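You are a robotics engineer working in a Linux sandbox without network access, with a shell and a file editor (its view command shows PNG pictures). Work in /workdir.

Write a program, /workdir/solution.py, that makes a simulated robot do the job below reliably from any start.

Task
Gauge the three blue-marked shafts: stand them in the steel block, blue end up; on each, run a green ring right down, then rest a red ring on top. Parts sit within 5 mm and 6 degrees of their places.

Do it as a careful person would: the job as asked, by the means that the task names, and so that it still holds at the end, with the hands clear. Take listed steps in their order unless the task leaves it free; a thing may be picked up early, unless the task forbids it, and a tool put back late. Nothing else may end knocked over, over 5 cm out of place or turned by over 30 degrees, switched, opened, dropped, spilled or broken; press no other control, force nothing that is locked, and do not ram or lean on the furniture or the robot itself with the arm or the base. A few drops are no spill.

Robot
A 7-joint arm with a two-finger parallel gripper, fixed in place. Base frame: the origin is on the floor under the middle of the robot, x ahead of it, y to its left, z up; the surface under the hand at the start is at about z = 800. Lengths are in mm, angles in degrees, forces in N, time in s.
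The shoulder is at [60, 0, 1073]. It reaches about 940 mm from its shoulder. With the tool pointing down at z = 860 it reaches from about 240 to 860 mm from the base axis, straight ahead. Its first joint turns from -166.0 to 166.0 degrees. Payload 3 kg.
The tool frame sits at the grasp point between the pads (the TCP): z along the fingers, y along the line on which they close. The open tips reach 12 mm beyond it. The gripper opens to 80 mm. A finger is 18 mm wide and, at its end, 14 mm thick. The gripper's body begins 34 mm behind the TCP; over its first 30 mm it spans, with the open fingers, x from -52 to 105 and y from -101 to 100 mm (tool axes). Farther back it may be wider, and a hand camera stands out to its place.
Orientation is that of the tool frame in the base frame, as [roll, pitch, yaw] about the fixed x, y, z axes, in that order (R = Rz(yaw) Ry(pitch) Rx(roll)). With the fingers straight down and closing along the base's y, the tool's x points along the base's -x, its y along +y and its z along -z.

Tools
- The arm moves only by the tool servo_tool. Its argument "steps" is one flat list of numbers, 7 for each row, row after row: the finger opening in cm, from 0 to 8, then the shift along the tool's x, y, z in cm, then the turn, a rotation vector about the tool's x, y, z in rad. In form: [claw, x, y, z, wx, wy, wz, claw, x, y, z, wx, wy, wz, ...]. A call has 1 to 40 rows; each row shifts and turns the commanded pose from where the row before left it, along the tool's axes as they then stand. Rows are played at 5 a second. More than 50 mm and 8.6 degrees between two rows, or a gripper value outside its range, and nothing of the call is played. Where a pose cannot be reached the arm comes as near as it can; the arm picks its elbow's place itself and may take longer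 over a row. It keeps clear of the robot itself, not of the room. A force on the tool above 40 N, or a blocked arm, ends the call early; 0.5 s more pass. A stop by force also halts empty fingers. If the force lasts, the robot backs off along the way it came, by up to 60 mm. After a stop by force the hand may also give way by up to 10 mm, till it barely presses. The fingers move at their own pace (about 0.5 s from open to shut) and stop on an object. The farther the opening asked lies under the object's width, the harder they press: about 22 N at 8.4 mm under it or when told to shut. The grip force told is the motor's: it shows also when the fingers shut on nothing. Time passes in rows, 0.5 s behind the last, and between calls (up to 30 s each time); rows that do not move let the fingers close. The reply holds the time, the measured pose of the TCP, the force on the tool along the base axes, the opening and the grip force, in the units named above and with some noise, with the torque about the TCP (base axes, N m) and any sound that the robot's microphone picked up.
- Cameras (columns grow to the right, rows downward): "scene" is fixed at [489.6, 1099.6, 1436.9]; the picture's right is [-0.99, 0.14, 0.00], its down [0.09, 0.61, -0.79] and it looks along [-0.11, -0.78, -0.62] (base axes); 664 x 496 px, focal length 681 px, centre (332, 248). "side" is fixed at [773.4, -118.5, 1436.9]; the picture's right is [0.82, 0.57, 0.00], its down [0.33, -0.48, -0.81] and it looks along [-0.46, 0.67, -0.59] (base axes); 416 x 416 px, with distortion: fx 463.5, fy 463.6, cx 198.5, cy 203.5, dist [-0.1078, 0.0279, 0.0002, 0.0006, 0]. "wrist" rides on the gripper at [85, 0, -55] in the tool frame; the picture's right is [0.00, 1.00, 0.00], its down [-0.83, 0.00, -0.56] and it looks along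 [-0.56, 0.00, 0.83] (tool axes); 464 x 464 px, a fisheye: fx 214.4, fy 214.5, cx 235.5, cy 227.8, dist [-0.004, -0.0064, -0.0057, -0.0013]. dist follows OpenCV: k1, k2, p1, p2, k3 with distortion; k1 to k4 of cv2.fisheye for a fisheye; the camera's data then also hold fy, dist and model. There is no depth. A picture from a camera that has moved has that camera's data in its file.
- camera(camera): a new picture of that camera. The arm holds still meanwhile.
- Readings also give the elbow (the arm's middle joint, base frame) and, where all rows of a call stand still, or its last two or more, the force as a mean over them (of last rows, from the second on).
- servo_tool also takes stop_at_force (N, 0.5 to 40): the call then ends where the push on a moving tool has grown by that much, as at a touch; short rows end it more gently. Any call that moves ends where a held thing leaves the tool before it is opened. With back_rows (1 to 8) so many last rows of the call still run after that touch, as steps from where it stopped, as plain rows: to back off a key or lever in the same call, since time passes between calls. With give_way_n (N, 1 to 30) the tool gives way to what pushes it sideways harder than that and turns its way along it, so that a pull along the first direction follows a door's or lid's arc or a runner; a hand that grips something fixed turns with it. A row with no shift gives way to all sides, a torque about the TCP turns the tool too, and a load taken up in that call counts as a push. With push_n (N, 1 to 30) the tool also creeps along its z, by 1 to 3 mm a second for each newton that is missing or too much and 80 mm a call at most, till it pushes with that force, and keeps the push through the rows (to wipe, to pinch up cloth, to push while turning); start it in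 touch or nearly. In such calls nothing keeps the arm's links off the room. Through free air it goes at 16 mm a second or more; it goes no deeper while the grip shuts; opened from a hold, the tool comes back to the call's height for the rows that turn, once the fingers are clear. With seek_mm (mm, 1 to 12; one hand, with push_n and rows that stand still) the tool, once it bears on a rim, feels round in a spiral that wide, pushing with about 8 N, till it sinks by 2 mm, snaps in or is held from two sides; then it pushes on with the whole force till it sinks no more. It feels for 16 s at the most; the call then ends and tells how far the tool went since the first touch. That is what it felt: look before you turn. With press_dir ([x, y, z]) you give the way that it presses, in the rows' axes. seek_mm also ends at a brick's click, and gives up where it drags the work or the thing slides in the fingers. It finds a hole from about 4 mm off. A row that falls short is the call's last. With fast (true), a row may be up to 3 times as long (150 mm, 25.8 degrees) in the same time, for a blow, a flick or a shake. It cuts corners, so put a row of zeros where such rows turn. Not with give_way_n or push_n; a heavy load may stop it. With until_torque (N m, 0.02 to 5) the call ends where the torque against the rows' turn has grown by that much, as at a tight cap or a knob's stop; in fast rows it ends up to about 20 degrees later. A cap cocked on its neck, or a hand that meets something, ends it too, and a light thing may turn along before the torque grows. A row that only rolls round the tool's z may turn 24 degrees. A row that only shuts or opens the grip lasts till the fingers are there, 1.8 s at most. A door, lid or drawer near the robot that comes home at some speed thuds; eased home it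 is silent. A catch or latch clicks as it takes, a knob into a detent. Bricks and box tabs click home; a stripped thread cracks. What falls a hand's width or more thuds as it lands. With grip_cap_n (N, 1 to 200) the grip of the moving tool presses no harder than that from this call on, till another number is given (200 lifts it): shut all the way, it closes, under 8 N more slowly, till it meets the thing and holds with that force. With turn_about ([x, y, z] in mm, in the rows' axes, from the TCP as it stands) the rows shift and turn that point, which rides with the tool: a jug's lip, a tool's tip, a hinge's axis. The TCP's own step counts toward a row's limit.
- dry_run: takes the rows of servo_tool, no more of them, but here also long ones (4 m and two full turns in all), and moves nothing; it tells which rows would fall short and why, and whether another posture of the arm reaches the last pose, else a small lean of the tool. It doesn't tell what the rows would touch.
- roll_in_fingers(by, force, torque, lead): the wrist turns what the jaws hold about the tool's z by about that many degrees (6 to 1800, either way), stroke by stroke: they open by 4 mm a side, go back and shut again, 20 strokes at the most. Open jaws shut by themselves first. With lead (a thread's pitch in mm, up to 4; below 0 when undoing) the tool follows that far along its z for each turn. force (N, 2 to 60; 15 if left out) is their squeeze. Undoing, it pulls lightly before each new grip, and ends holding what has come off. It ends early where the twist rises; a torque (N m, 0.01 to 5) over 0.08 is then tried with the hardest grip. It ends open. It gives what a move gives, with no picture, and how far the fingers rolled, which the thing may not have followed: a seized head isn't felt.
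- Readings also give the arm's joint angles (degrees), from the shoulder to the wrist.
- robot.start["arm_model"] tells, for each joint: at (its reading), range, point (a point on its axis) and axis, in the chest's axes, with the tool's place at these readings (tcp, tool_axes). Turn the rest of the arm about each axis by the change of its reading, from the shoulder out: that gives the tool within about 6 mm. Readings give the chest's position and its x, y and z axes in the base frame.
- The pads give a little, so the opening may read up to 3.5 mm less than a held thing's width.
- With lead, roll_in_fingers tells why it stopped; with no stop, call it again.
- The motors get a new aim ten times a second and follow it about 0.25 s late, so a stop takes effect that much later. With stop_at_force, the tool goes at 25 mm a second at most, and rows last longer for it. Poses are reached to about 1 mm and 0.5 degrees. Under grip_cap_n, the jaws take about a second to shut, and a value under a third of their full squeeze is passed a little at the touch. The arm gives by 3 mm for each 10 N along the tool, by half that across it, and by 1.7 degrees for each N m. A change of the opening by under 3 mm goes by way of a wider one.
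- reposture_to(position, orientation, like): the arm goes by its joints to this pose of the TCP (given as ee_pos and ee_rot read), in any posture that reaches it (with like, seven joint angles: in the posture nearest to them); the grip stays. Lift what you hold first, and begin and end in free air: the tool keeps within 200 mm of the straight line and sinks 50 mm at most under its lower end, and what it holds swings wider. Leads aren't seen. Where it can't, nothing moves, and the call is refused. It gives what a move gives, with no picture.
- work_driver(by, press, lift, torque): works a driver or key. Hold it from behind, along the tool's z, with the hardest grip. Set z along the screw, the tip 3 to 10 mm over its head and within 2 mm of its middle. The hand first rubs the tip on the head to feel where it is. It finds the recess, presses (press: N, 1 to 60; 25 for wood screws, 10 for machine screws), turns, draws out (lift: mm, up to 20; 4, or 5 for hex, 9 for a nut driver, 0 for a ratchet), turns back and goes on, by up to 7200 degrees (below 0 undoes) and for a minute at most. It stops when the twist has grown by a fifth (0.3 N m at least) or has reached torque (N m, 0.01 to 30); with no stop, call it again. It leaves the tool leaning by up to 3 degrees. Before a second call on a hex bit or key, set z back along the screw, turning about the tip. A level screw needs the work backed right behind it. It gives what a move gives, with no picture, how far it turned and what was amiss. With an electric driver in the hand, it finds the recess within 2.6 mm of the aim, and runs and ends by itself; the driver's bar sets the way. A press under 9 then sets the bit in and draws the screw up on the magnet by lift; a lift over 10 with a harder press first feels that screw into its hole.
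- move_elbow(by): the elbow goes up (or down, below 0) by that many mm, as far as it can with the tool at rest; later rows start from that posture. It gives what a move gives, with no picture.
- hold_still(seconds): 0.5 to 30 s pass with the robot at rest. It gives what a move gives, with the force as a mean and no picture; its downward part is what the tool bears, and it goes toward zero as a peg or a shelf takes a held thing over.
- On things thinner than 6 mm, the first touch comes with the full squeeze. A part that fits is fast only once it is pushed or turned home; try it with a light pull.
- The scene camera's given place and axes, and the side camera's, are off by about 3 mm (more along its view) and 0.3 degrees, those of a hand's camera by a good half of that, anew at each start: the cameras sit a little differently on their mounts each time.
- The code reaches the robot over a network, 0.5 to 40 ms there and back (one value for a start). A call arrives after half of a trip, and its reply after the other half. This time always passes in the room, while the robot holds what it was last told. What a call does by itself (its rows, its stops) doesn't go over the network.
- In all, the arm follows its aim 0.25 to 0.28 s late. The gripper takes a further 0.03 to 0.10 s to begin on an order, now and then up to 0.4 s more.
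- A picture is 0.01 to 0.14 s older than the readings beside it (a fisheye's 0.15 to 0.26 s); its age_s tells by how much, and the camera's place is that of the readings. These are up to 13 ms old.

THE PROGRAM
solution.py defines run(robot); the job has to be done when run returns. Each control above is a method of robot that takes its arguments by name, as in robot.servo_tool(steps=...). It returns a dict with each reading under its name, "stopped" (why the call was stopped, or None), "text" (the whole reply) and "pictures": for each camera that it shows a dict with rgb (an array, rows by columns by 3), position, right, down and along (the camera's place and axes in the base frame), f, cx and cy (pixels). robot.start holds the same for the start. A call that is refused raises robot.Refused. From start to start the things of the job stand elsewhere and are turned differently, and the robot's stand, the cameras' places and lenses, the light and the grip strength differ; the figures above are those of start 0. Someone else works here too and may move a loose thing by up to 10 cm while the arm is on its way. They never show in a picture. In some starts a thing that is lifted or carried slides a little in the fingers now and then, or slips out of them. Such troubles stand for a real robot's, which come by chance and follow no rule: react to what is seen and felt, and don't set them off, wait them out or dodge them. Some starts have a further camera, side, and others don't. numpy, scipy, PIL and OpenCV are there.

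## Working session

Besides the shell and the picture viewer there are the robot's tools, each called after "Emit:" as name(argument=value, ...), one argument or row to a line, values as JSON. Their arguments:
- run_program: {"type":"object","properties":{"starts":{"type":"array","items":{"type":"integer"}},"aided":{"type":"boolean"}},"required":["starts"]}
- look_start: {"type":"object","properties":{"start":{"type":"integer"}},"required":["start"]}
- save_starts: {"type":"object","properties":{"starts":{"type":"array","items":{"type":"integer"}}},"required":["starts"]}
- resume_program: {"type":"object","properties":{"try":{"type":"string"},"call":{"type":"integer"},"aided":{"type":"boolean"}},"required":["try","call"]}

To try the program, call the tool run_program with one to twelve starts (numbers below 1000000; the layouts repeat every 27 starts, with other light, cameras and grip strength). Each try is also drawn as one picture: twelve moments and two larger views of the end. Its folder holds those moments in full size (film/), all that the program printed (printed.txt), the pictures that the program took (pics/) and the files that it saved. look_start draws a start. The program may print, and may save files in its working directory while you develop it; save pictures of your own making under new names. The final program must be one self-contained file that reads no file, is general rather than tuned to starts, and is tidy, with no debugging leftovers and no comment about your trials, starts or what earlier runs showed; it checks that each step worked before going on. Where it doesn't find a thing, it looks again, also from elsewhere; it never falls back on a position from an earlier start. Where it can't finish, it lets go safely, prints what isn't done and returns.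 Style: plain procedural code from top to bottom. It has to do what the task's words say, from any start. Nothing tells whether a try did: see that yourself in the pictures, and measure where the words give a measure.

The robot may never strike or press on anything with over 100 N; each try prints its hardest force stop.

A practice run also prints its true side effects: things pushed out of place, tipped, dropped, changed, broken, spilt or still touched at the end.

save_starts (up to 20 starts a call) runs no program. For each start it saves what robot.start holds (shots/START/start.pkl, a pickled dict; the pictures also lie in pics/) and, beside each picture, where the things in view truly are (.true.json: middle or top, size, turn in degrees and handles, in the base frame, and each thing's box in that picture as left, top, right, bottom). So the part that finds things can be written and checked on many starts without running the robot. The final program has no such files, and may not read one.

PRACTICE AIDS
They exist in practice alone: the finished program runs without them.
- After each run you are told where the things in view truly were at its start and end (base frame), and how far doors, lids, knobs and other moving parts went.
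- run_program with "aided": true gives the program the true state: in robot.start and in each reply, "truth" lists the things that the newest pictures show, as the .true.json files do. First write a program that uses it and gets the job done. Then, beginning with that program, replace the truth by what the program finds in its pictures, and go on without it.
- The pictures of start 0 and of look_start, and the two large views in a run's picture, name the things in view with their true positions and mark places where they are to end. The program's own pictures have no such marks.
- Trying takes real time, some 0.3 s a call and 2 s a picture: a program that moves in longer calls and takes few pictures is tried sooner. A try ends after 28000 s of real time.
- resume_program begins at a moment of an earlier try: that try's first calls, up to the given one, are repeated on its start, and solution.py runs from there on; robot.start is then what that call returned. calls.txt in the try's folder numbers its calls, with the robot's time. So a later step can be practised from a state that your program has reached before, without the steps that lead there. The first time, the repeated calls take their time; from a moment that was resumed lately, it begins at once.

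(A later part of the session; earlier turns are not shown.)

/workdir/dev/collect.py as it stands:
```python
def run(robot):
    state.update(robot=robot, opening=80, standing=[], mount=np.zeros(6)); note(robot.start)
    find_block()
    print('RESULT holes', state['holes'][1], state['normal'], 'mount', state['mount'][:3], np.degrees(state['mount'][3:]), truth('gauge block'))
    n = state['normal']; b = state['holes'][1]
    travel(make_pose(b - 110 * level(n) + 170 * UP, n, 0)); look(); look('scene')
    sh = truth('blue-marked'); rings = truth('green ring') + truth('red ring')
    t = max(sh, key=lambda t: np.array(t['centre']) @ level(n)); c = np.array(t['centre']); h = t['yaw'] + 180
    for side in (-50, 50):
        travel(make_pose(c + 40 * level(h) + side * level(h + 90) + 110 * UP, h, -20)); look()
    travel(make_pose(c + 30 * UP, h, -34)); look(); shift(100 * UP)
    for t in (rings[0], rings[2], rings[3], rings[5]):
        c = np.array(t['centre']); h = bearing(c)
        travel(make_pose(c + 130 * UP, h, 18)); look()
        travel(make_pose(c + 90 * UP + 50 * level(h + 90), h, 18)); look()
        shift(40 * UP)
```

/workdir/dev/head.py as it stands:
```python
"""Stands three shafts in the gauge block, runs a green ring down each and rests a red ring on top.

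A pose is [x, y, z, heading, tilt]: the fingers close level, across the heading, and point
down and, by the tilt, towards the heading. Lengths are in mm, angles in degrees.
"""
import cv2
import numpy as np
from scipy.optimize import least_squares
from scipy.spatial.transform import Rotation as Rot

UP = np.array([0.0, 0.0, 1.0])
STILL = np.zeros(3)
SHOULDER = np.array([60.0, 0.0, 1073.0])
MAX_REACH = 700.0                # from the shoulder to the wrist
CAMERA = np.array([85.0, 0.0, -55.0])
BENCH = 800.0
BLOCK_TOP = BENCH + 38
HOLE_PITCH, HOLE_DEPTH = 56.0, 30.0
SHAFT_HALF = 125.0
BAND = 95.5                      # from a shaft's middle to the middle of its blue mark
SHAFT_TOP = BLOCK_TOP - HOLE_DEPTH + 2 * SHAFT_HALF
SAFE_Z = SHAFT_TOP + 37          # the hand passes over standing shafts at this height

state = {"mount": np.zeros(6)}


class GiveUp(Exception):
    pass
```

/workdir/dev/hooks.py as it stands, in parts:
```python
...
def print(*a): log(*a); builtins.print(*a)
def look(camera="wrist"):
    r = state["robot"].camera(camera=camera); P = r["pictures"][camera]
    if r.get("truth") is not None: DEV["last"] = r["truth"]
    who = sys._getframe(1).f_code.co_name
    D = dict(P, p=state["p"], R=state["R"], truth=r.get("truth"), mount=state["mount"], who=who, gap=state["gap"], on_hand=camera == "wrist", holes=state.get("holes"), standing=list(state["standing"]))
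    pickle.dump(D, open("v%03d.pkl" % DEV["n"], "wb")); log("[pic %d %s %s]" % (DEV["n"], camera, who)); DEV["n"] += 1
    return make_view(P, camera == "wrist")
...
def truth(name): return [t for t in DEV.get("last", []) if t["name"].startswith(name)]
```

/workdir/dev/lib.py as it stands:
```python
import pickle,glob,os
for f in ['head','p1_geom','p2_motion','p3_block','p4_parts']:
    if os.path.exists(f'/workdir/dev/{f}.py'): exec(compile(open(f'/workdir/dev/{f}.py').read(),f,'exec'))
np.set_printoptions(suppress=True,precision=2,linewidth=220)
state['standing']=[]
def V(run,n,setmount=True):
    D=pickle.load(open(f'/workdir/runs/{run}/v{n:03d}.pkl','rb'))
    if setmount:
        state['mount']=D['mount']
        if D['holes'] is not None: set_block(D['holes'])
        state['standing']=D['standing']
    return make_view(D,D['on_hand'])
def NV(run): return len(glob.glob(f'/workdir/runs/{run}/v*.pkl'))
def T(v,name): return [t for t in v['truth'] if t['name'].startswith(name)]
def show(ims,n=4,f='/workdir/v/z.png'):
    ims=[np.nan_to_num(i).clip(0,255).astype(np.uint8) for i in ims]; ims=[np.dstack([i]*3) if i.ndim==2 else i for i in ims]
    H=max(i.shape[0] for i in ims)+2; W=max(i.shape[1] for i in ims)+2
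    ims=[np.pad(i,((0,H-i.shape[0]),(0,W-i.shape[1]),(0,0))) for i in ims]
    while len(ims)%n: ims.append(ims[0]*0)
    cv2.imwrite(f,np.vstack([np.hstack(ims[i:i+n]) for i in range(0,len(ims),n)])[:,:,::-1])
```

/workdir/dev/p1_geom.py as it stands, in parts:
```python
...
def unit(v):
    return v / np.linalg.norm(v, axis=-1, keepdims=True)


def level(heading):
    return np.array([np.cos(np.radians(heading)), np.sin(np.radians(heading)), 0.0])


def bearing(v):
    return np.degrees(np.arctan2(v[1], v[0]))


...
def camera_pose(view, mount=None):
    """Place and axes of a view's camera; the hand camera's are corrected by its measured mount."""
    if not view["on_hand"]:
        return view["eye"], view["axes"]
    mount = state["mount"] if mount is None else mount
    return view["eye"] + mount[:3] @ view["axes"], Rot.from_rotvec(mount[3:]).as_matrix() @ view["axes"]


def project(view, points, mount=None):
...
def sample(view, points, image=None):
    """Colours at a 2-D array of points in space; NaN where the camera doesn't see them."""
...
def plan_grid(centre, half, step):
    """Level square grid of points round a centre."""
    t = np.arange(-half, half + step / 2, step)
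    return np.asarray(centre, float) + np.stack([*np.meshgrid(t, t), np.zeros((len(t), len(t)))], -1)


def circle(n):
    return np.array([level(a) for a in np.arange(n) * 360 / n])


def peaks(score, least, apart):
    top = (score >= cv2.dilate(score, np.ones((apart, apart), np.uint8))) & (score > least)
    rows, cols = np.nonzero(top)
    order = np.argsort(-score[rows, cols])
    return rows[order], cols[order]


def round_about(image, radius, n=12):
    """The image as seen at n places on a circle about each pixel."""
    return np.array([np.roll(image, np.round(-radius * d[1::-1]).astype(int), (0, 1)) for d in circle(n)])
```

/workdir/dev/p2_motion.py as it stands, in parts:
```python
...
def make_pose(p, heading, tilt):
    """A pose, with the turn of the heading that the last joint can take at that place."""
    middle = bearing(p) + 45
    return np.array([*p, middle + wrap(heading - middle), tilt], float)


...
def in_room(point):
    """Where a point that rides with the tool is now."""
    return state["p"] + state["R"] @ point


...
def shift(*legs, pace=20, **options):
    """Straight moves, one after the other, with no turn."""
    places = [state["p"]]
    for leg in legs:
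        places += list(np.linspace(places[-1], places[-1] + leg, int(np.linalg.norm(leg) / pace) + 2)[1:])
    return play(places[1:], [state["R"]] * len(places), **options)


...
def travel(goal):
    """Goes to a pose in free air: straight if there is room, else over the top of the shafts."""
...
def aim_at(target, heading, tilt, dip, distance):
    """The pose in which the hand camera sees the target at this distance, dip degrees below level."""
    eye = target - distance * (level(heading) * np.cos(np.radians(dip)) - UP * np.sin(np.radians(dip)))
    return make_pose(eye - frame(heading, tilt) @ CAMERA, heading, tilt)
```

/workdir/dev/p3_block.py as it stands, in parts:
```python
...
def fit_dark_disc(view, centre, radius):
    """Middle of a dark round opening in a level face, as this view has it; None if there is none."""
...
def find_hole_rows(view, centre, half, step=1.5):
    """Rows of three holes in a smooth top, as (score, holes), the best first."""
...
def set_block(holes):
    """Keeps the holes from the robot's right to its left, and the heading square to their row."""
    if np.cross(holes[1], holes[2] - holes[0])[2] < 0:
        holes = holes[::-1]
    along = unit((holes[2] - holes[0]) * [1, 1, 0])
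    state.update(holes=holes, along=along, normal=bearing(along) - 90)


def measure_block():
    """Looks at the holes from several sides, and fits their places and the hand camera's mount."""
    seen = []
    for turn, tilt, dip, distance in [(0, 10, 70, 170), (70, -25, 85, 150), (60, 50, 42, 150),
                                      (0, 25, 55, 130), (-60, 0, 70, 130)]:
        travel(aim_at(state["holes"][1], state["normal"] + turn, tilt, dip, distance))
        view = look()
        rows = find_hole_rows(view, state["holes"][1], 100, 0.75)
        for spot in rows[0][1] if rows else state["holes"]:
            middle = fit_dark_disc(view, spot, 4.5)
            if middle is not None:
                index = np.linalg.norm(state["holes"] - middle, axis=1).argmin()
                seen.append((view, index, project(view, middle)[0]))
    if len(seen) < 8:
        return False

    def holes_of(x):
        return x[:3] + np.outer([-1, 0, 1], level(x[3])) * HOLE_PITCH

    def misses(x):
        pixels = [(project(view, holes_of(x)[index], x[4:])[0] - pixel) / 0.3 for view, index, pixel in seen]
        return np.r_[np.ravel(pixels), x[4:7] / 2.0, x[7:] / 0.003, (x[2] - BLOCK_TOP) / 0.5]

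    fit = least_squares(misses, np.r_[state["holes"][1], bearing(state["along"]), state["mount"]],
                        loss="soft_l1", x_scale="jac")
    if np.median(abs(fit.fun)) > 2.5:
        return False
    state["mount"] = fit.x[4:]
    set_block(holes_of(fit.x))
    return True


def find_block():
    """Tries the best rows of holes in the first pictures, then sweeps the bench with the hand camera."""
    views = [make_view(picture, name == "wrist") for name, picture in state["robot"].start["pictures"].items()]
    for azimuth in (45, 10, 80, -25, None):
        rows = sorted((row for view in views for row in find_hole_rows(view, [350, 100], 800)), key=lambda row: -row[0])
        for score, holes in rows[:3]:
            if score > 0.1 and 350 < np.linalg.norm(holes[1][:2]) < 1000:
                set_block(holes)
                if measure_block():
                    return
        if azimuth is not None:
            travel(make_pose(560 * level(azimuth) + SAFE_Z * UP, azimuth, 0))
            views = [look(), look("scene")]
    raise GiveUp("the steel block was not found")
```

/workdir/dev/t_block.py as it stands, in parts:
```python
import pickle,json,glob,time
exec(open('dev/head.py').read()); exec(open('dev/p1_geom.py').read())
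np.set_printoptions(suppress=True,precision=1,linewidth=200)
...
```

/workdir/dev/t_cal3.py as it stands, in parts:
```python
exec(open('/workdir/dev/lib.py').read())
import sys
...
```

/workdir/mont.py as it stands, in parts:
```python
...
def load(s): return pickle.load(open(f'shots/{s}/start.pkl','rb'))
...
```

```bash
cd /workdir && python3 - <<'EOF'
s=open('dev/p1_geom.py').read()
s=s.replace('''    mount = state["mount"] if mount is None else mount
    return view["eye"] + mount[:3] @ view["axes"], Rot''','''    mount = state["mount"] if mount is None else mount
    return view["eye"] - state["bias"] + mount[:3] @ view["axes"], Rot''')
open('dev/p1_geom.py','w').write(s)
s=open('dev/head.py').read()
s=s.replace('state = {"mount": np.zeros(6)}','state = {"mount": np.zeros(6), "bias": np.zeros(3)}')
open('dev/head.py','w').write(s)
s=open('dev/p3_block.py').read()
a=s.index('def measure_block'); b=s.index('def find_block')
s=s[:a]+'''def measure_block():
    """Looks at the holes from several sides, and fits their places and the hand camera's mount."""
    seen, offsets = [], []
    for aside, turn, tilt, dip, distance in [(70, 0, 0, 75, 160), (40, 75, -25, 90, 140), (0, 60, 45, 45, 150),
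                                             (0, 0, 25, 60, 125), (-70, 0, 0, 70, 135), (-20, -70, 0, 70, 130)]:
        travel(aim_at(state["holes"][1] + aside * state["along"], state["normal"] + turn, tilt, dip, distance))
        view = look()
        offsets.append(view["eye"] - in_room(CAMERA))
        rows = find_hole_rows(view, state["holes"][1], 100, 0.75)
        if rows and not seen:
            set_block(rows[0][1])
        for spot in rows[0][1] if rows else state["holes"]:
            middle = fit_dark_disc(view, spot, 4.5)
            if middle is not None:
                index = np.linalg.norm(state["holes"] - middle, axis=1).argmin()
                seen.append((view, index, project(view, middle)[0]))
    if len(seen) < 9:
        return False
    state["bias"] = np.mean(offsets, 0)

    def holes_of(x):
        return x[:3] + np.outer([-1, 0, 1], level(x[3])) * HOLE_PITCH

    def misses(x):
        pixels = [(project(view, holes_of(x)[index], x[4:])[0] - pixel) / 0.3 for view, index, pixel in seen]
        return np.r_[np.arcsinh(np.ravel(pixels)), x[4:7] / 1.5, x[7:] / 0.0025, (x[2] - BLOCK_TOP) / 0.4]

    fit = least_squares(misses, np.r_[state["holes"][1], bearing(state["along"]), state["mount"]], x_scale="jac")
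    if np.median(abs(fit.fun)) > 1.6:
        return False
    state["mount"] = fit.x[4:]
    set_block(holes_of(np.r_[fit.x[:2], BLOCK_TOP, fit.x[3]]))
    return True


'''+s[b:]
open('dev/p3_block.py','w').write(s)
s=open('dev/hooks.py').read()
s=s.replace('mount=state["mount"],','mount=state["mount"], bias=state["bias"],')
open('dev/hooks.py','w').write(s)
s=open('dev/lib.py').read()
s=s.replace("state['mount']=D['mount']","state['mount']=D['mount']; state['bias']=D.get('bias',np.zeros(3))")
open('dev/lib.py','w').write(s)
s=open('dev/collect.py').read()
s=s.replace("truth('gauge block'))","[t['centre'] for t in truth('gauge block')])")
s=s.replace("travel(make_pose(c + 30 * UP, h, -34)); look(); shift(100 * UP)","travel(make_pose(c + 100 * UP, h, -34)); shift(-70*UP,STILL,STILL); look(); shift(100 * UP)")
s=s.replace("(rings[0], rings[2], rings[3], rings[5])","(rings[0], rings[-1])")
open('dev/collect.py','w').write(s)
EOF
cat dev/head.py dev/p1_geom.py dev/p2_motion.py dev/p3_block.py dev/hooks.py dev/collect.py > solution.py
```

```text
(no output)
```

Emit:
run_program(
  starts=[1,5,11,17,19,26],
  aided=true,
)

```text
start 1: the program ran to its end; ended at 50 s after 33 calls; force stops 0; side effects: none; picture: runs/014_start1/film.png
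truly, at the start (base frame, mm): blue-marked shaft middle [394.0, 497.0, 821.0], turned -45.0 degrees; blue-marked shaft middle [424.0, 523.0, 821.0], turned -45.0 degrees; blue-marked shaft middle [454.0, 550.0, 821.0], turned -45.0 degrees; green ring gauge middle [409.0, 703.0, 805.0], turned 85.0 degrees; green ring gauge middle [554.0, 399.0, 805.0], turned -11.0 degrees; green ring gauge middle [193.0, 703.0, 805.0], turned -14.0 degrees; red ring gauge middle [664.0, 323.0, 805.0], turned 66.0 degrees; red ring gauge middle [617.0, 441.0, 805.0], turned 80.0 degrees; red ring gauge middle [641.0, 516.0, 805.0], turned -108.0 degrees; stiff lot tag middle [131.0, 781.0, 834.0], turned -45.0 degrees
truly, at the end (base frame, mm): blue-marked shaft middle [394.0, 497.0, 821.0], turned -45.0 degrees; blue-marked shaft middle [424.0, 523.0, 821.0], turned -45.0 degrees; blue-marked shaft middle [454.0, 550.0, 821.0], turned -45.0 degrees; green ring gauge middle [409.0, 703.0, 805.0], turned 85.0 degrees; green ring gauge middle [554.0, 399.0, 805.0], turned -11.0 degrees; green ring gauge middle [193.0, 703.0, 805.0], turned -14.0 degrees; red ring gauge middle [664.0, 323.0, 805.0], turned 66.0 degrees; red ring gauge middle [617.0, 441.0, 805.0], turned 80.0 degrees; red ring gauge middle [641.0, 516.0, 805.0], turned -108.0 degrees; gauge block middle [515.0, 614.0, 819.0], turned -45.0 degrees; idle roller middle [765.0, 539.0, 850.0], turned to 0.0 degrees (shut 0.0, open 360.0); power key of the roller stand middle [744.0, 518.0, 821.0], slid to -0.0 (shut 0.0, open 2.0); driven roller middle [784.0, 558.0, 850.0], turned to 0.0 degrees (shut 0.0, open 360.0); long shaft rest middle [424.0, 523.0, 811.0], turned -45.0 degrees; reject crate middle [572.0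, 799.0, 837.0], turned -45.0 degrees; notched comb middle [284.0, 812.0, 811.0], turned -45.0 degrees
truly, parts that move: power key of the roller stand slides from 0 (shut) to 2 (open) mm: -0 at the start, -0 to -0 on the way, -0 at the end; idle roller turns from 0 (shut) to 360 (open) degrees: 0 at the start, 0 to 0 on the way, 0 at the end; right bench drawer slides from 0 (shut) to 340 (open) mm: 0 at the start, 0 to 0 on the way, 0 at the end; driven roller turns from 0 (shut) to 360 (open) degrees: 0 at the start, 0 to 0 on the way, 0 at the end
RESULT holes [514.4  613.89 838.  ] 44.98691473851366 mount [ 0.24  1.54 -1.7 ] [-0.02 -0.07 -0.13] [[515.0, 614.0, 819.0]]

start 5: the program ran to its end; ended at 50 s after 33 calls; force stops 0; side effects: none; picture: runs/014_start5/film.png
truly, at the start (base frame, mm): blue-marked shaft middle [477.0, 330.0, 821.0], turned -45.0 degrees; blue-marked shaft middle [507.0, 357.0, 821.0], turned -45.0 degrees; blue-marked shaft middle [537.0, 384.0, 821.0], turned -45.0 degrees; green ring gauge middle [426.0, 512.0, 805.0], turned -168.0 degrees; green ring gauge middle [727.0, 259.0, 805.0], turned 13.0 degrees; green ring gauge middle [484.0, 593.0, 805.0], turned -149.0 degrees; red ring gauge middle [652.0, 231.0, 805.0], turned -113.0 degrees; red ring gauge middle [728.0, 165.0, 805.0], turned 108.0 degrees; red ring gauge middle [743.0, 332.0, 805.0], turned -87.0 degrees; stiff lot tag middle [237.0, 605.0, 834.0], turned -45.0 degrees; tag stand middle [237.0, 605.0, 810.0], turned -45.0 degrees; long shaft rest middle [507.0, 357.0, 811.0], turned -45.0 degrees; notched comb middle [390.0, 635.0, 811.0], turned -45.0 degrees; notched comb middle [356.0, 662.0, 811.0], turned -45.0 degrees
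truly, at the end (base frame, mm): blue-marked shaft middle [477.0, 330.0, 821.0], turned -45.0 degrees; blue-marked shaft middle [507.0, 357.0, 821.0], turned -45.0 degrees; blue-marked shaft middle [537.0, 384.0, 821.0], turned -45.0 degrees; green ring gauge middle [426.0, 512.0, 805.0], turned -168.0 degrees; green ring gauge middle [727.0, 259.0, 805.0], turned 13.0 degrees; green ring gauge middle [484.0, 593.0, 805.0], turned -149.0 degrees; red ring gauge middle [652.0, 231.0, 805.0], turned -113.0 degrees; red ring gauge middle [728.0, 165.0, 805.0], turned 108.0 degrees; red ring gauge middle [743.0, 332.0, 805.0], turned -87.0 degrees; gauge block middle [621.0, 437.0, 819.0], turned -45.0 degrees; idle roller middle [871.0, 362.0, 850.0], turned to 0.0 degrees (shut 0.0, open 360.0); power key of the roller stand middle [850.0, 341.0, 821.0], slid to -0.0 (shut 0.0, open 2.0); driven roller middle [890.0, 381.0, 850.0], turned to 0.0 degrees (shut 0.0, open 360.0); long shaft rest middle [507.0, 357.0, 811.0], turned -45.0 degrees; reject crate middle [679.0, 622.0, 837.0], turned -45.0 degrees; notched comb middle [390.0, 635.0, 811.0], turned -45.0 degrees
truly, parts that move: idle roller turns from 0 (shut) to 360 (open) degrees: 0 at the start, 0 to 0 on the way, 0 at the end; power key of the roller stand slides from 0 (shut) to 2 (open) mm: -0 at the start, -0 to -0 on the way, -0 at the end; right bench drawer slides from 0 (shut) to 340 (open) mm: 0 at the start, 0 to 0 on the way, 0 at the end; driven roller turns from 0 (shut) to 360 (open) degrees: 0 at the start, 0 to 0 on the way, 0 at the end
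RESULT holes [620.78 436.9  838.  ] 44.97775820475201 mount [-1.48 -0.51 -0.85] [0.08 0.06 0.08] [[621.0, 437.0, 819.0]]

start 11: the program ran to its end; ended at 51 s after 33 calls; force stops 0; side effects: none; picture: runs/014_start11/film.png
truly, at the start (base frame, mm): blue-marked shaft middle [432.0, 225.0, 821.0], turned -42.0 degrees; blue-marked shaft middle [460.0, 254.0, 821.0], turned -42.0 degrees; blue-marked shaft middle [488.0, 282.0, 821.0], turned -42.0 degrees; green ring gauge middle [341.0, 416.0, 805.0], turned 94.0 degrees; green ring gauge middle [346.0, 507.0, 805.0], turned 153.0 degrees; green ring gauge middle [446.0, 506.0, 805.0], turned 75.0 degrees; red ring gauge middle [675.0, 188.0, 805.0], turned 34.0 degrees; red ring gauge middle [761.0, 146.0, 805.0], turned -150.0 degrees; red ring gauge middle [606.0, 95.0, 805.0], turned 112.0 degrees; long shaft rest middle [460.0, 254.0, 811.0], turned -42.0 degrees
truly, at the end (base frame, mm): blue-marked shaft middle [432.0, 225.0, 821.0], turned -42.0 degrees; blue-marked shaft middle [460.0, 254.0, 821.0], turned -42.0 degrees; blue-marked shaft middle [488.0, 282.0, 821.0], turned -42.0 degrees; green ring gauge middle [341.0, 416.0, 805.0], turned 94.0 degrees; green ring gauge middle [346.0, 507.0, 805.0], turned 153.0 degrees; green ring gauge middle [446.0, 506.0, 805.0], turned 75.0 degrees; red ring gauge middle [675.0, 188.0, 805.0], turned 34.0 degrees; red ring gauge middle [761.0, 146.0, 805.0], turned -150.0 degrees; red ring gauge middle [606.0, 95.0, 805.0], turned 112.0 degrees; long shaft rest middle [460.0, 254.0, 811.0], turned -42.0 degrees; power key of the roller stand middle [779.0, 270.0, 821.0], slid to -0.0 (shut 0.0, open 2.0); gauge block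 middle [550.0, 366.0, 819.0], turned -45.0 degrees; idle roller middle [800.0, 291.0, 850.0], turned to 0.0 degrees (shut 0.0, open 360.0); driven roller middle [819.0, 310.0, 850.0], turned to 0.0 degrees (shut 0.0, open 360.0); reject crate middle [608.0, 552.0, 837.0], turned -45.0 degrees
truly, parts that move: idle roller turns from 0 (shut) to 360 (open) degrees: 0 at the start, 0 to 0 on the way, 0 at the end; power key of the roller stand slides from 0 (shut) to 2 (open) mm: -0 at the start, -0 to -0 on the way, -0 at the end; right bench drawer slides from 0 (shut) to 340 (open) mm: 0 at the start, 0 to 0 on the way, 0 at the end; driven roller turns from 0 (shut) to 360 (open) degrees: 0 at the start, 0 to 0 on the way, 0 at the end; digital scale tare button slides from 0 (shut) to 2 (open) mm: -0 at the start, -0 to -0 on the way, -0 at the end
RESULT holes [549.85 366.26 838.  ] 44.87327458208054 mount [1.   1.3  3.43] [ 0.01 -0.07  0.02] [[550.0, 366.0, 819.0]]

start 17: the program ran to its end; ended at 50 s after 33 calls; force stops 0; side effects: none; picture: runs/014_start17/film.png
truly, at the start (base frame, mm): blue-marked shaft middle [518.0, -58.0, 821.0], turned -86.0 degrees; blue-marked shaft middle [558.0, -57.0, 821.0], turned -86.0 degrees; blue-marked shaft middle [598.0, -56.0, 821.0], turned -86.0 degrees; green ring gauge middle [692.0, 93.0, 805.0], turned 177.0 degrees; green ring gauge middle [616.0, 129.0, 805.0], turned 132.0 degrees; green ring gauge middle [676.0, 182.0, 805.0], turned 72.0 degrees; red ring gauge middle [714.0, -229.0, 805.0], turned 167.0 degrees; red ring gauge middle [657.0, -270.0, 805.0], turned 12.0 degrees; red ring gauge middle [589.0, -310.0, 805.0], turned -136.0 degrees; stiff lot tag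 middle [545.0, 310.0, 834.0], turned -90.0 degrees; tag stand middle [545.0, 310.0, 810.0], turned -90.0 degrees; notched comb middle [670.0, 266.0, 811.0], turned -90.0 degrees; notched comb middle [675.0, 309.0, 811.0], turned -90.0 degrees; notched comb middle [675.0, 223.0, 811.0], turned -90.0 degrees; notched comb middle [670.0, 352.0, 811.0], turned -90.0 degrees; grey tote middle [671.0, 480.0, 826.0], turned -90.0 degrees
truly, at the end (base frame, mm): blue-marked shaft middle [518.0, -58.0, 821.0], turned -86.0 degrees; blue-marked shaft middle [558.0, -57.0, 821.0], turned -86.0 degrees; blue-marked shaft middle [598.0, -56.0, 821.0], turned -86.0 degrees; green ring gauge middle [692.0, 93.0, 805.0], turned 177.0 degrees; green ring gauge middle [616.0, 129.0, 805.0], turned 132.0 degrees; green ring gauge middle [676.0, 182.0, 805.0], turned 72.0 degrees; red ring gauge middle [714.0, -229.0, 805.0], turned 167.0 degrees; red ring gauge middle [657.0, -270.0, 805.0], turned 12.0 degrees; red ring gauge middle [589.0, -310.0, 805.0], turned -136.0 degrees; power key of the roller stand middle [792.0, -310.0, 821.0], slid to -0.0 (shut 0.0, open 2.0); idle roller middle [821.0, -310.0, 850.0], turned to 0.0 degrees (shut 0.0, open 360.0); gauge block middle [698.0, -80.0, 819.0], turned -90.0 degrees; long shaft rest middle [558.0, -57.0, 811.0], turned -86.0 degrees; driven roller middle [848.0, -310.0, 850.0], turned to 0.0 degrees (shut 0.0, open 360.0); reject crate middle [870.0, 10.0, 837.0], turned -90.0 degrees
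truly, parts that move: idle roller turns from 0 (shut) to 360 (open) degrees: 0 at the start, 0 to 0 on the way, 0 at the end; power key of the roller stand slides from 0 (shut) to 2 (open) mm: -0 at the start, -0 to -0 on the way, -0 at the end; right bench drawer slides from 0 (shut) to 340 (open) mm: 0 at the start, 0 to 0 on the way, 0 at the end; driven roller turns from 0 (shut) to 360 (open) degrees: 0 at the start, 0 to 0 on the way, 0 at the end; digital scale tare button slides from 0 (shut) to 2 (open) mm: -0 at the start, -0 to -0 on the way, -0 at the end
RESULT holes [697.74 -79.83 838.  ] -0.04510360017370374 mount [0.36 2.16 0.78] [ 0.07  0.04 -0.07] [[698.0, -80.0, 819.0]]

start 19: the program ran to its end; ended at 51 s after 33 calls; force stops 0; side effects: none; picture: runs/014_start19/film.png
truly, at the start (base frame, mm): blue-marked shaft middle [374.0, 391.0, 821.0], turned -38.0 degrees; blue-marked shaft middle [400.0, 421.0, 821.0], turned -38.0 degrees; blue-marked shaft middle [427.0, 451.0, 821.0], turned -38.0 degrees; green ring gauge middle [245.0, 548.0, 805.0], turned 132.0 degrees; green ring gauge middle [177.0, 567.0, 805.0], turned 90.0 degrees; green ring gauge middle [293.0, 640.0, 805.0], turned -40.0 degrees; red ring gauge middle [596.0, 301.0, 805.0], turned 76.0 degrees; red ring gauge middle [654.0, 360.0, 805.0], turned 152.0 degrees; red ring gauge middle [511.0, 275.0, 805.0], turned 23.0 degrees
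truly, at the end (base frame, mm): blue-marked shaft middle [374.0, 391.0, 821.0], turned -38.0 degrees; blue-marked shaft middle [400.0, 421.0, 821.0], turned -38.0 degrees; blue-marked shaft middle [427.0, 451.0, 821.0], turned -38.0 degrees; green ring gauge middle [245.0, 548.0, 805.0], turned 132.0 degrees; green ring gauge middle [177.0, 567.0, 805.0], turned 90.0 degrees; green ring gauge middle [293.0, 640.0, 805.0], turned -40.0 degrees; red ring gauge middle [596.0, 301.0, 805.0], turned 76.0 degrees; red ring gauge middle [654.0, 360.0, 805.0], turned 152.0 degrees; red ring gauge middle [511.0, 275.0, 805.0], turned 23.0 degrees; long shaft rest middle [400.0, 421.0, 811.0], turned -38.0 degrees; gauge block middle [479.0, 508.0, 819.0], turned -45.0 degrees; power key of the roller stand middle [709.0, 412.0, 821.0], slid to -0.0 (shut 0.0, open 2.0); idle roller middle [729.0, 432.0, 850.0], turned to 0.0 degrees (shut 0.0, open 360.0); driven roller middle [748.0, 451.0, 850.0], turned to 0.0 degrees (shut 0.0, open 360.0); reject crate middle [537.0, 693.0, 837.0], turned -45.0 degrees
truly, parts that move: idle roller turns from 0 (shut) to 360 (open) degrees: 0 at the start, 0 to 0 on the way, 0 at the end; power key of the roller stand slides from 0 (shut) to 2 (open) mm: -0 at the start, -0 to -0 on the way, -0 at the end; right bench drawer slides from 0 (shut) to 340 (open) mm: 0 at the start, 0 to 0 on the way, 0 at the end; driven roller turns from 0 (shut) to 360 (open) degrees: 0 at the start, 0 to 0 on the way, 0 at the end; digital scale tare button slides from 0 (shut) to 2 (open) mm: -0 at the start, -0 to -0 on the way, -0 at the end
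RESULT holes [479.25 507.83 838.  ] 44.93391545384924 mount [-0.22 -0.36  0.17] [ 0.06 -0.05  0.12] [[479.0, 508.0, 819.0]]

start 26: the program ran to its end; ended at 48 s after 33 calls; force stops 0; side effects: none; picture: runs/014_start26/film.png
truly, at the start (base frame, mm): blue-marked shaft middle [318.0, 361.0, 821.0], turned -57.0 degrees; blue-marked shaft middle [352.0, 381.0, 821.0], turned -57.0 degrees; blue-marked shaft middle [387.0, 401.0, 821.0], turned -57.0 degrees; green ring gauge middle [257.0, 548.0, 805.0], turned -138.0 degrees; green ring gauge middle [120.0, 527.0, 805.0], turned 9.0 degrees; green ring gauge middle [296.0, 637.0, 805.0], turned -96.0 degrees; red ring gauge middle [510.0, 226.0, 805.0], turned -46.0 degrees; red ring gauge middle [357.0, 607.0, 805.0], turned 85.0 degrees; red ring gauge middle [532.0, 358.0, 805.0], turned -3.0 degrees; stiff lot tag middle [60.0, 640.0, 834.0], turned -45.0 degrees; tag stand middle [60.0, 640.0, 810.0], turned -45.0 degrees; notched comb middle [214.0, 670.0, 811.0], turned -45.0 degrees; notched comb middle [180.0, 697.0, 811.0], turned -45.0 degrees; notched comb middle [153.0, 731.0, 811.0], turned -45.0 degrees; notched comb middle [119.0, 758.0, 811.0], turned -45.0 degrees; long shaft rest middle [352.0, 381.0, 811.0], turned -57.0 degrees
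truly, at the end (base frame, mm): blue-marked shaft middle [318.0, 361.0, 821.0], turned -57.0 degrees; blue-marked shaft middle [352.0, 381.0, 821.0], turned -57.0 degrees; blue-marked shaft middle [387.0, 401.0, 821.0], turned -57.0 degrees; green ring gauge middle [257.0, 548.0, 805.0], turned -138.0 degrees; green ring gauge middle [120.0, 527.0, 805.0], turned 9.0 degrees; green ring gauge middle [296.0, 637.0, 805.0], turned -96.0 degrees; red ring gauge middle [510.0, 226.0, 805.0], turned -46.0 degrees; red ring gauge middle [357.0, 607.0, 805.0], turned 85.0 degrees; red ring gauge middle [532.0, 358.0, 805.0], turned -3.0 degrees; gauge block middle [444.0, 472.0, 819.0], turned -45.0 degrees; long shaft rest middle [352.0, 381.0, 811.0], turned -57.0 degrees; power key of the roller stand middle [673.0, 376.0, 821.0], slid to -0.0 (shut 0.0, open 2.0); idle roller middle [694.0, 397.0, 850.0], turned to 0.0 degrees (shut 0.0, open 360.0); driven roller middle [713.0, 416.0, 850.0], turned to 0.0 degrees (shut 0.0, open 360.0); reject crate middle [502.0, 658.0, 837.0], turned -45.0 degrees; digital scale tare button middle [671.0, 749.0, 819.0], slid to -0.0 (shut 0.0, open 2.0)
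truly, parts that move: idle roller turns from 0 (shut) to 360 (open) degrees: 0 at the start, 0 to 0 on the way, 0 at the end; power key of the roller stand slides from 0 (shut) to 2 (open) mm: -0 at the start, -0 to -0 on the way, -0 at the end; right bench drawer slides from 0 (shut) to 340 (open) mm: 0 at the start, 0 to 0 on the way, 0 at the end; driven roller turns from 0 (shut) to 360 (open) degrees: 0 at the start, 0 to 0 on the way, 0 at the end; digital scale tare button slides from 0 (shut) to 2 (open) mm: -0 at the start, -0 to -0 on the way, -0 at the end
RESULT holes [443.62 472.75 838.  ] 45.074755141135824 mount [ 0.23 -0.52 -0.26] [0.03 0.03 0.08] [[444.0, 472.0, 819.0]]
```

```bash
cd /workdir && cat > dev/t_ring.py <<'EOF'
exec(open('/workdir/dev/lib.py').read())
import sys,json
def feats(view, centre, half, z=810):
    step=1.0
    grid = plan_grid([centre[0], centre[1], z], half, step)
    core = cv2.GaussianBlur(sample(view, grid).mean(-1), (0, 0), 1.8 / step)
    face = round_about(core, 9 / step).mean(0)
    dark = np.nan_to_num((face - core) / (face + 10))
    out=[]
    for spot,d in list(zip(grid[peaks(dark, 0.1, 13)],dark[peaks(dark, 0.1, 13)]))[:600]:
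        c = sample(view, spot + circle(24)[:, None] * np.array([0,2.5,7.5,10,14.5,24])[:, None])
        if np.isnan(c[:,:5]).any(): continue
        g=c.mean(-1); green=(c[...,1]-c[...,0])/(c[...,1]+c[...,0]+20); blue=(c[...,2]-c[...,0]/2-c[...,1]/2)/(g+10)
        f=g[:,2:4].max(1); 
        out.append((spot,[1-g[:,:2].mean()/np.percentile(f,20), np.median(green[:,2:4]), np.percentile(abs(green[:,2:4]-np.median(green[:,2:4])),85),*np.percentile(green[:,4],[20,50,80]),np.nanmedian(green[:,5]),np.median(blue[:,2:4]),np.median(blue[:,4])]))
    return out
rows=[]
for run in sorted(os.listdir('runs')):
    if run[:3] not in('012','014'): continue
    vs=[V(run,n) for n in range(NV(run))]
    rings={tuple(t['centre']):t['name'][0] for v in vs for t in T(v,'green ring')+T(v,'red ring')}
    for n,v in enumerate(vs):
        if n<5: continue
        F=feats(v,state['holes'][1]-100*level(state['normal']),420)
        for spot,f in F:
            lab='-'
            for r,c in rings.items():
                if np.linalg.norm(spot[:2]-r[:2])<(4 if v['on_hand'] else 9): lab=c
            d=spot-v['eye']
            im=sample(v,plan_grid(spot,24,0.75))
            rows.append((lab,run,n,np.linalg.norm(d),-unit(d)[2],f,np.nan_to_num(im).clip(0,255).astype(np.uint8)) if lab!='-' or f[0]>0.05 else None)
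rows=[r for r in rows if r]
pickle.dump(rows,open('v/rings.pkl','wb'))
for lab in 'gr-':
    F=np.array([r[5] for r in rows if r[0]==lab and r[4]>0.5]); print(lab,len(F)); print(np.nanpercentile(F,[1,5,25,50,75,95,99],axis=0))
EOF
python3 dev/t_ring.py 2>&1 | grep -v -i warn
```

```text
g 143
[[ 0.02 -0.14  0.   -0.03  0.06  0.11  0.09 -0.19 -0.3 ]
 [ 0.46 -0.04  0.    0.02  0.09  0.14  0.12 -0.09 -0.27]
 [ 0.58 -0.02  0.01  0.1   0.15  0.19  0.17 -0.05 -0.23]
 [ 0.68 -0.    0.01  0.13  0.2   0.25  0.19 -0.01 -0.17]
 [ 0.78  0.    0.02  0.18  0.26  0.33  0.22  0.01 -0.11]
 [ 0.87  0.04  0.08  0.23  0.32  0.4   0.25  0.04 -0.06]
 [ 0.93  0.18  0.16  0.28  0.37  0.47  0.27  0.05  0.  ]]
r 152
[[ 0.09 -0.15  0.   -0.53 -0.44 -0.34  0.07 -0.19 -0.58]
 [ 0.42 -0.07  0.   -0.49 -0.41 -0.27  0.15 -0.11 -0.53]
 [ 0.57 -0.03  0.01 -0.43 -0.33 -0.19  0.2  -0.05 -0.43]
 [ 0.66 -0.02  0.03 -0.37 -0.27 -0.16  0.22 -0.02 -0.36]
 [ 0.73 -0.01  0.04 -0.31 -0.22 -0.12  0.24  0.01 -0.3 ]
 [ 0.87  0.01  0.07 -0.24 -0.16 -0.06  0.27  0.04 -0.21]
 [ 0.92  0.02  0.1  -0.08 -0.04  0.01  0.27  0.06 -0.08]]
- 10297
[[ 0.05 -0.68  0.   -0.72 -0.67 -0.61 -0.65 -0.82 -0.81]
 [ 0.06 -0.62  0.01 -0.67 -0.61 -0.54 -0.59 -0.73 -0.72]
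 [ 0.1  -0.06  0.05 -0.11 -0.06 -0.02 -0.05 -0.28 -0.25]
 [ 0.17 -0.    0.12 -0.04  0.    0.1   0.01 -0.1  -0.09]
 [ 0.29  0.13  0.21 -0.    0.14  0.2   0.15 -0.03 -0.03]
 [ 0.57  0.22  0.47  0.11  0.22  0.26  0.23  0.16  0.1 ]
 [ 0.73  0.26  0.66  0.2   0.26  0.35  0.26  0.62  0.56]]
```

```bash
cd /workdir && cat > dev/t_ring2.py <<'EOF'
exec(open('/workdir/dev/lib.py').read())
rows=pickle.load(open('v/rings.pkl','rb'))
def cls(f):
    dark,face,spread,lo,mid,hi=f[:6]
    if dark<0.33 or abs(face)>0.12 or spread>0.14 or f[7]>0.12: return '-'
    if mid>face+0.07 and lo>face+0.02: return 'g'
    if mid<face-0.09 and hi<face-0.02: return 'r'
    return '-'
from collections import Counter
print(Counter((r[0],cls(r[5]),r[4]>0.5) for r in rows))
bad=[r for r in rows if r[0]!=cls(r[5]) and (r[4]>0.5 or r[0]=='-')]
ims=[]
for r in bad[:100]:
    im=cv2.resize(r[6],(110,110)); cv2.putText(im,r[0]+cls(r[5])+' %d %.1f'%(r[3],r[4]),(2,12),0,0.4,(255,255,0)); cv2.putText(im,r[1][9:]+':%d'%r[2],(2,105),0,0.4,(255,255,0)); ims.append(im)
show(ims,14)
EOF
python3 dev/t_ring2.py
```

```text
Counter({('-', '-', np.True_): 10276, ('-', '-', np.False_): 6601, ('r', 'r', np.True_): 141, ('g', 'g', np.True_): 131, ('g', '-', np.True_): 12, ('-', 'g', np.True_): 11, ('r', '-', np.True_): 11, ('-', 'r', np.True_): 10, ('r', 'r', np.False_): 9, ('r', '-', np.False_): 6, ('g', 'g', np.False_): 5, ('g', '-', np.False_): 3, ('-', 'r', np.False_): 2})
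```

View /workdir/v/z.png

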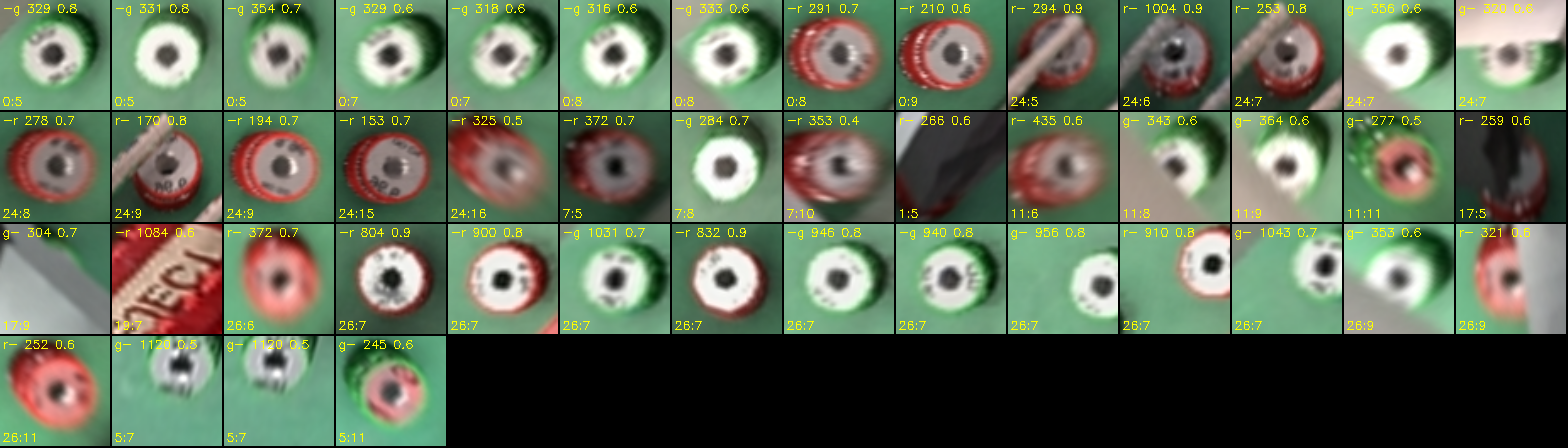

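```bash
cd /workdir && cat > dev/t_sh.py <<'EOF'
exec(open('/workdir/dev/lib.py').read())
ims=[]
for run in ['012_start24','014_start1','014_start5','014_start11','014_start17','014_start26']:
    vs=[V(run,n) for n in range(NV(run))]; k=5 if run[:3]=='012' else 6
    sh=T(vs[k],'blue-marked'); t=max(sh,key=lambda t:np.array(t['centre'])@level(state['normal'])); c=np.array(t['centre']); d=level(t['yaw']+180)
    G=c+np.arange(-140,140,0.45)[None,:,None]*d+np.arange(-25,25,0.45)[:,None,None]*np.cross(UP,d)
    for n in (k,k+2,k+4): ims.append(sample(vs[n],G))
show(ims,3)
EOF
python3 dev/t_sh.py
```

```text
(no output)
```

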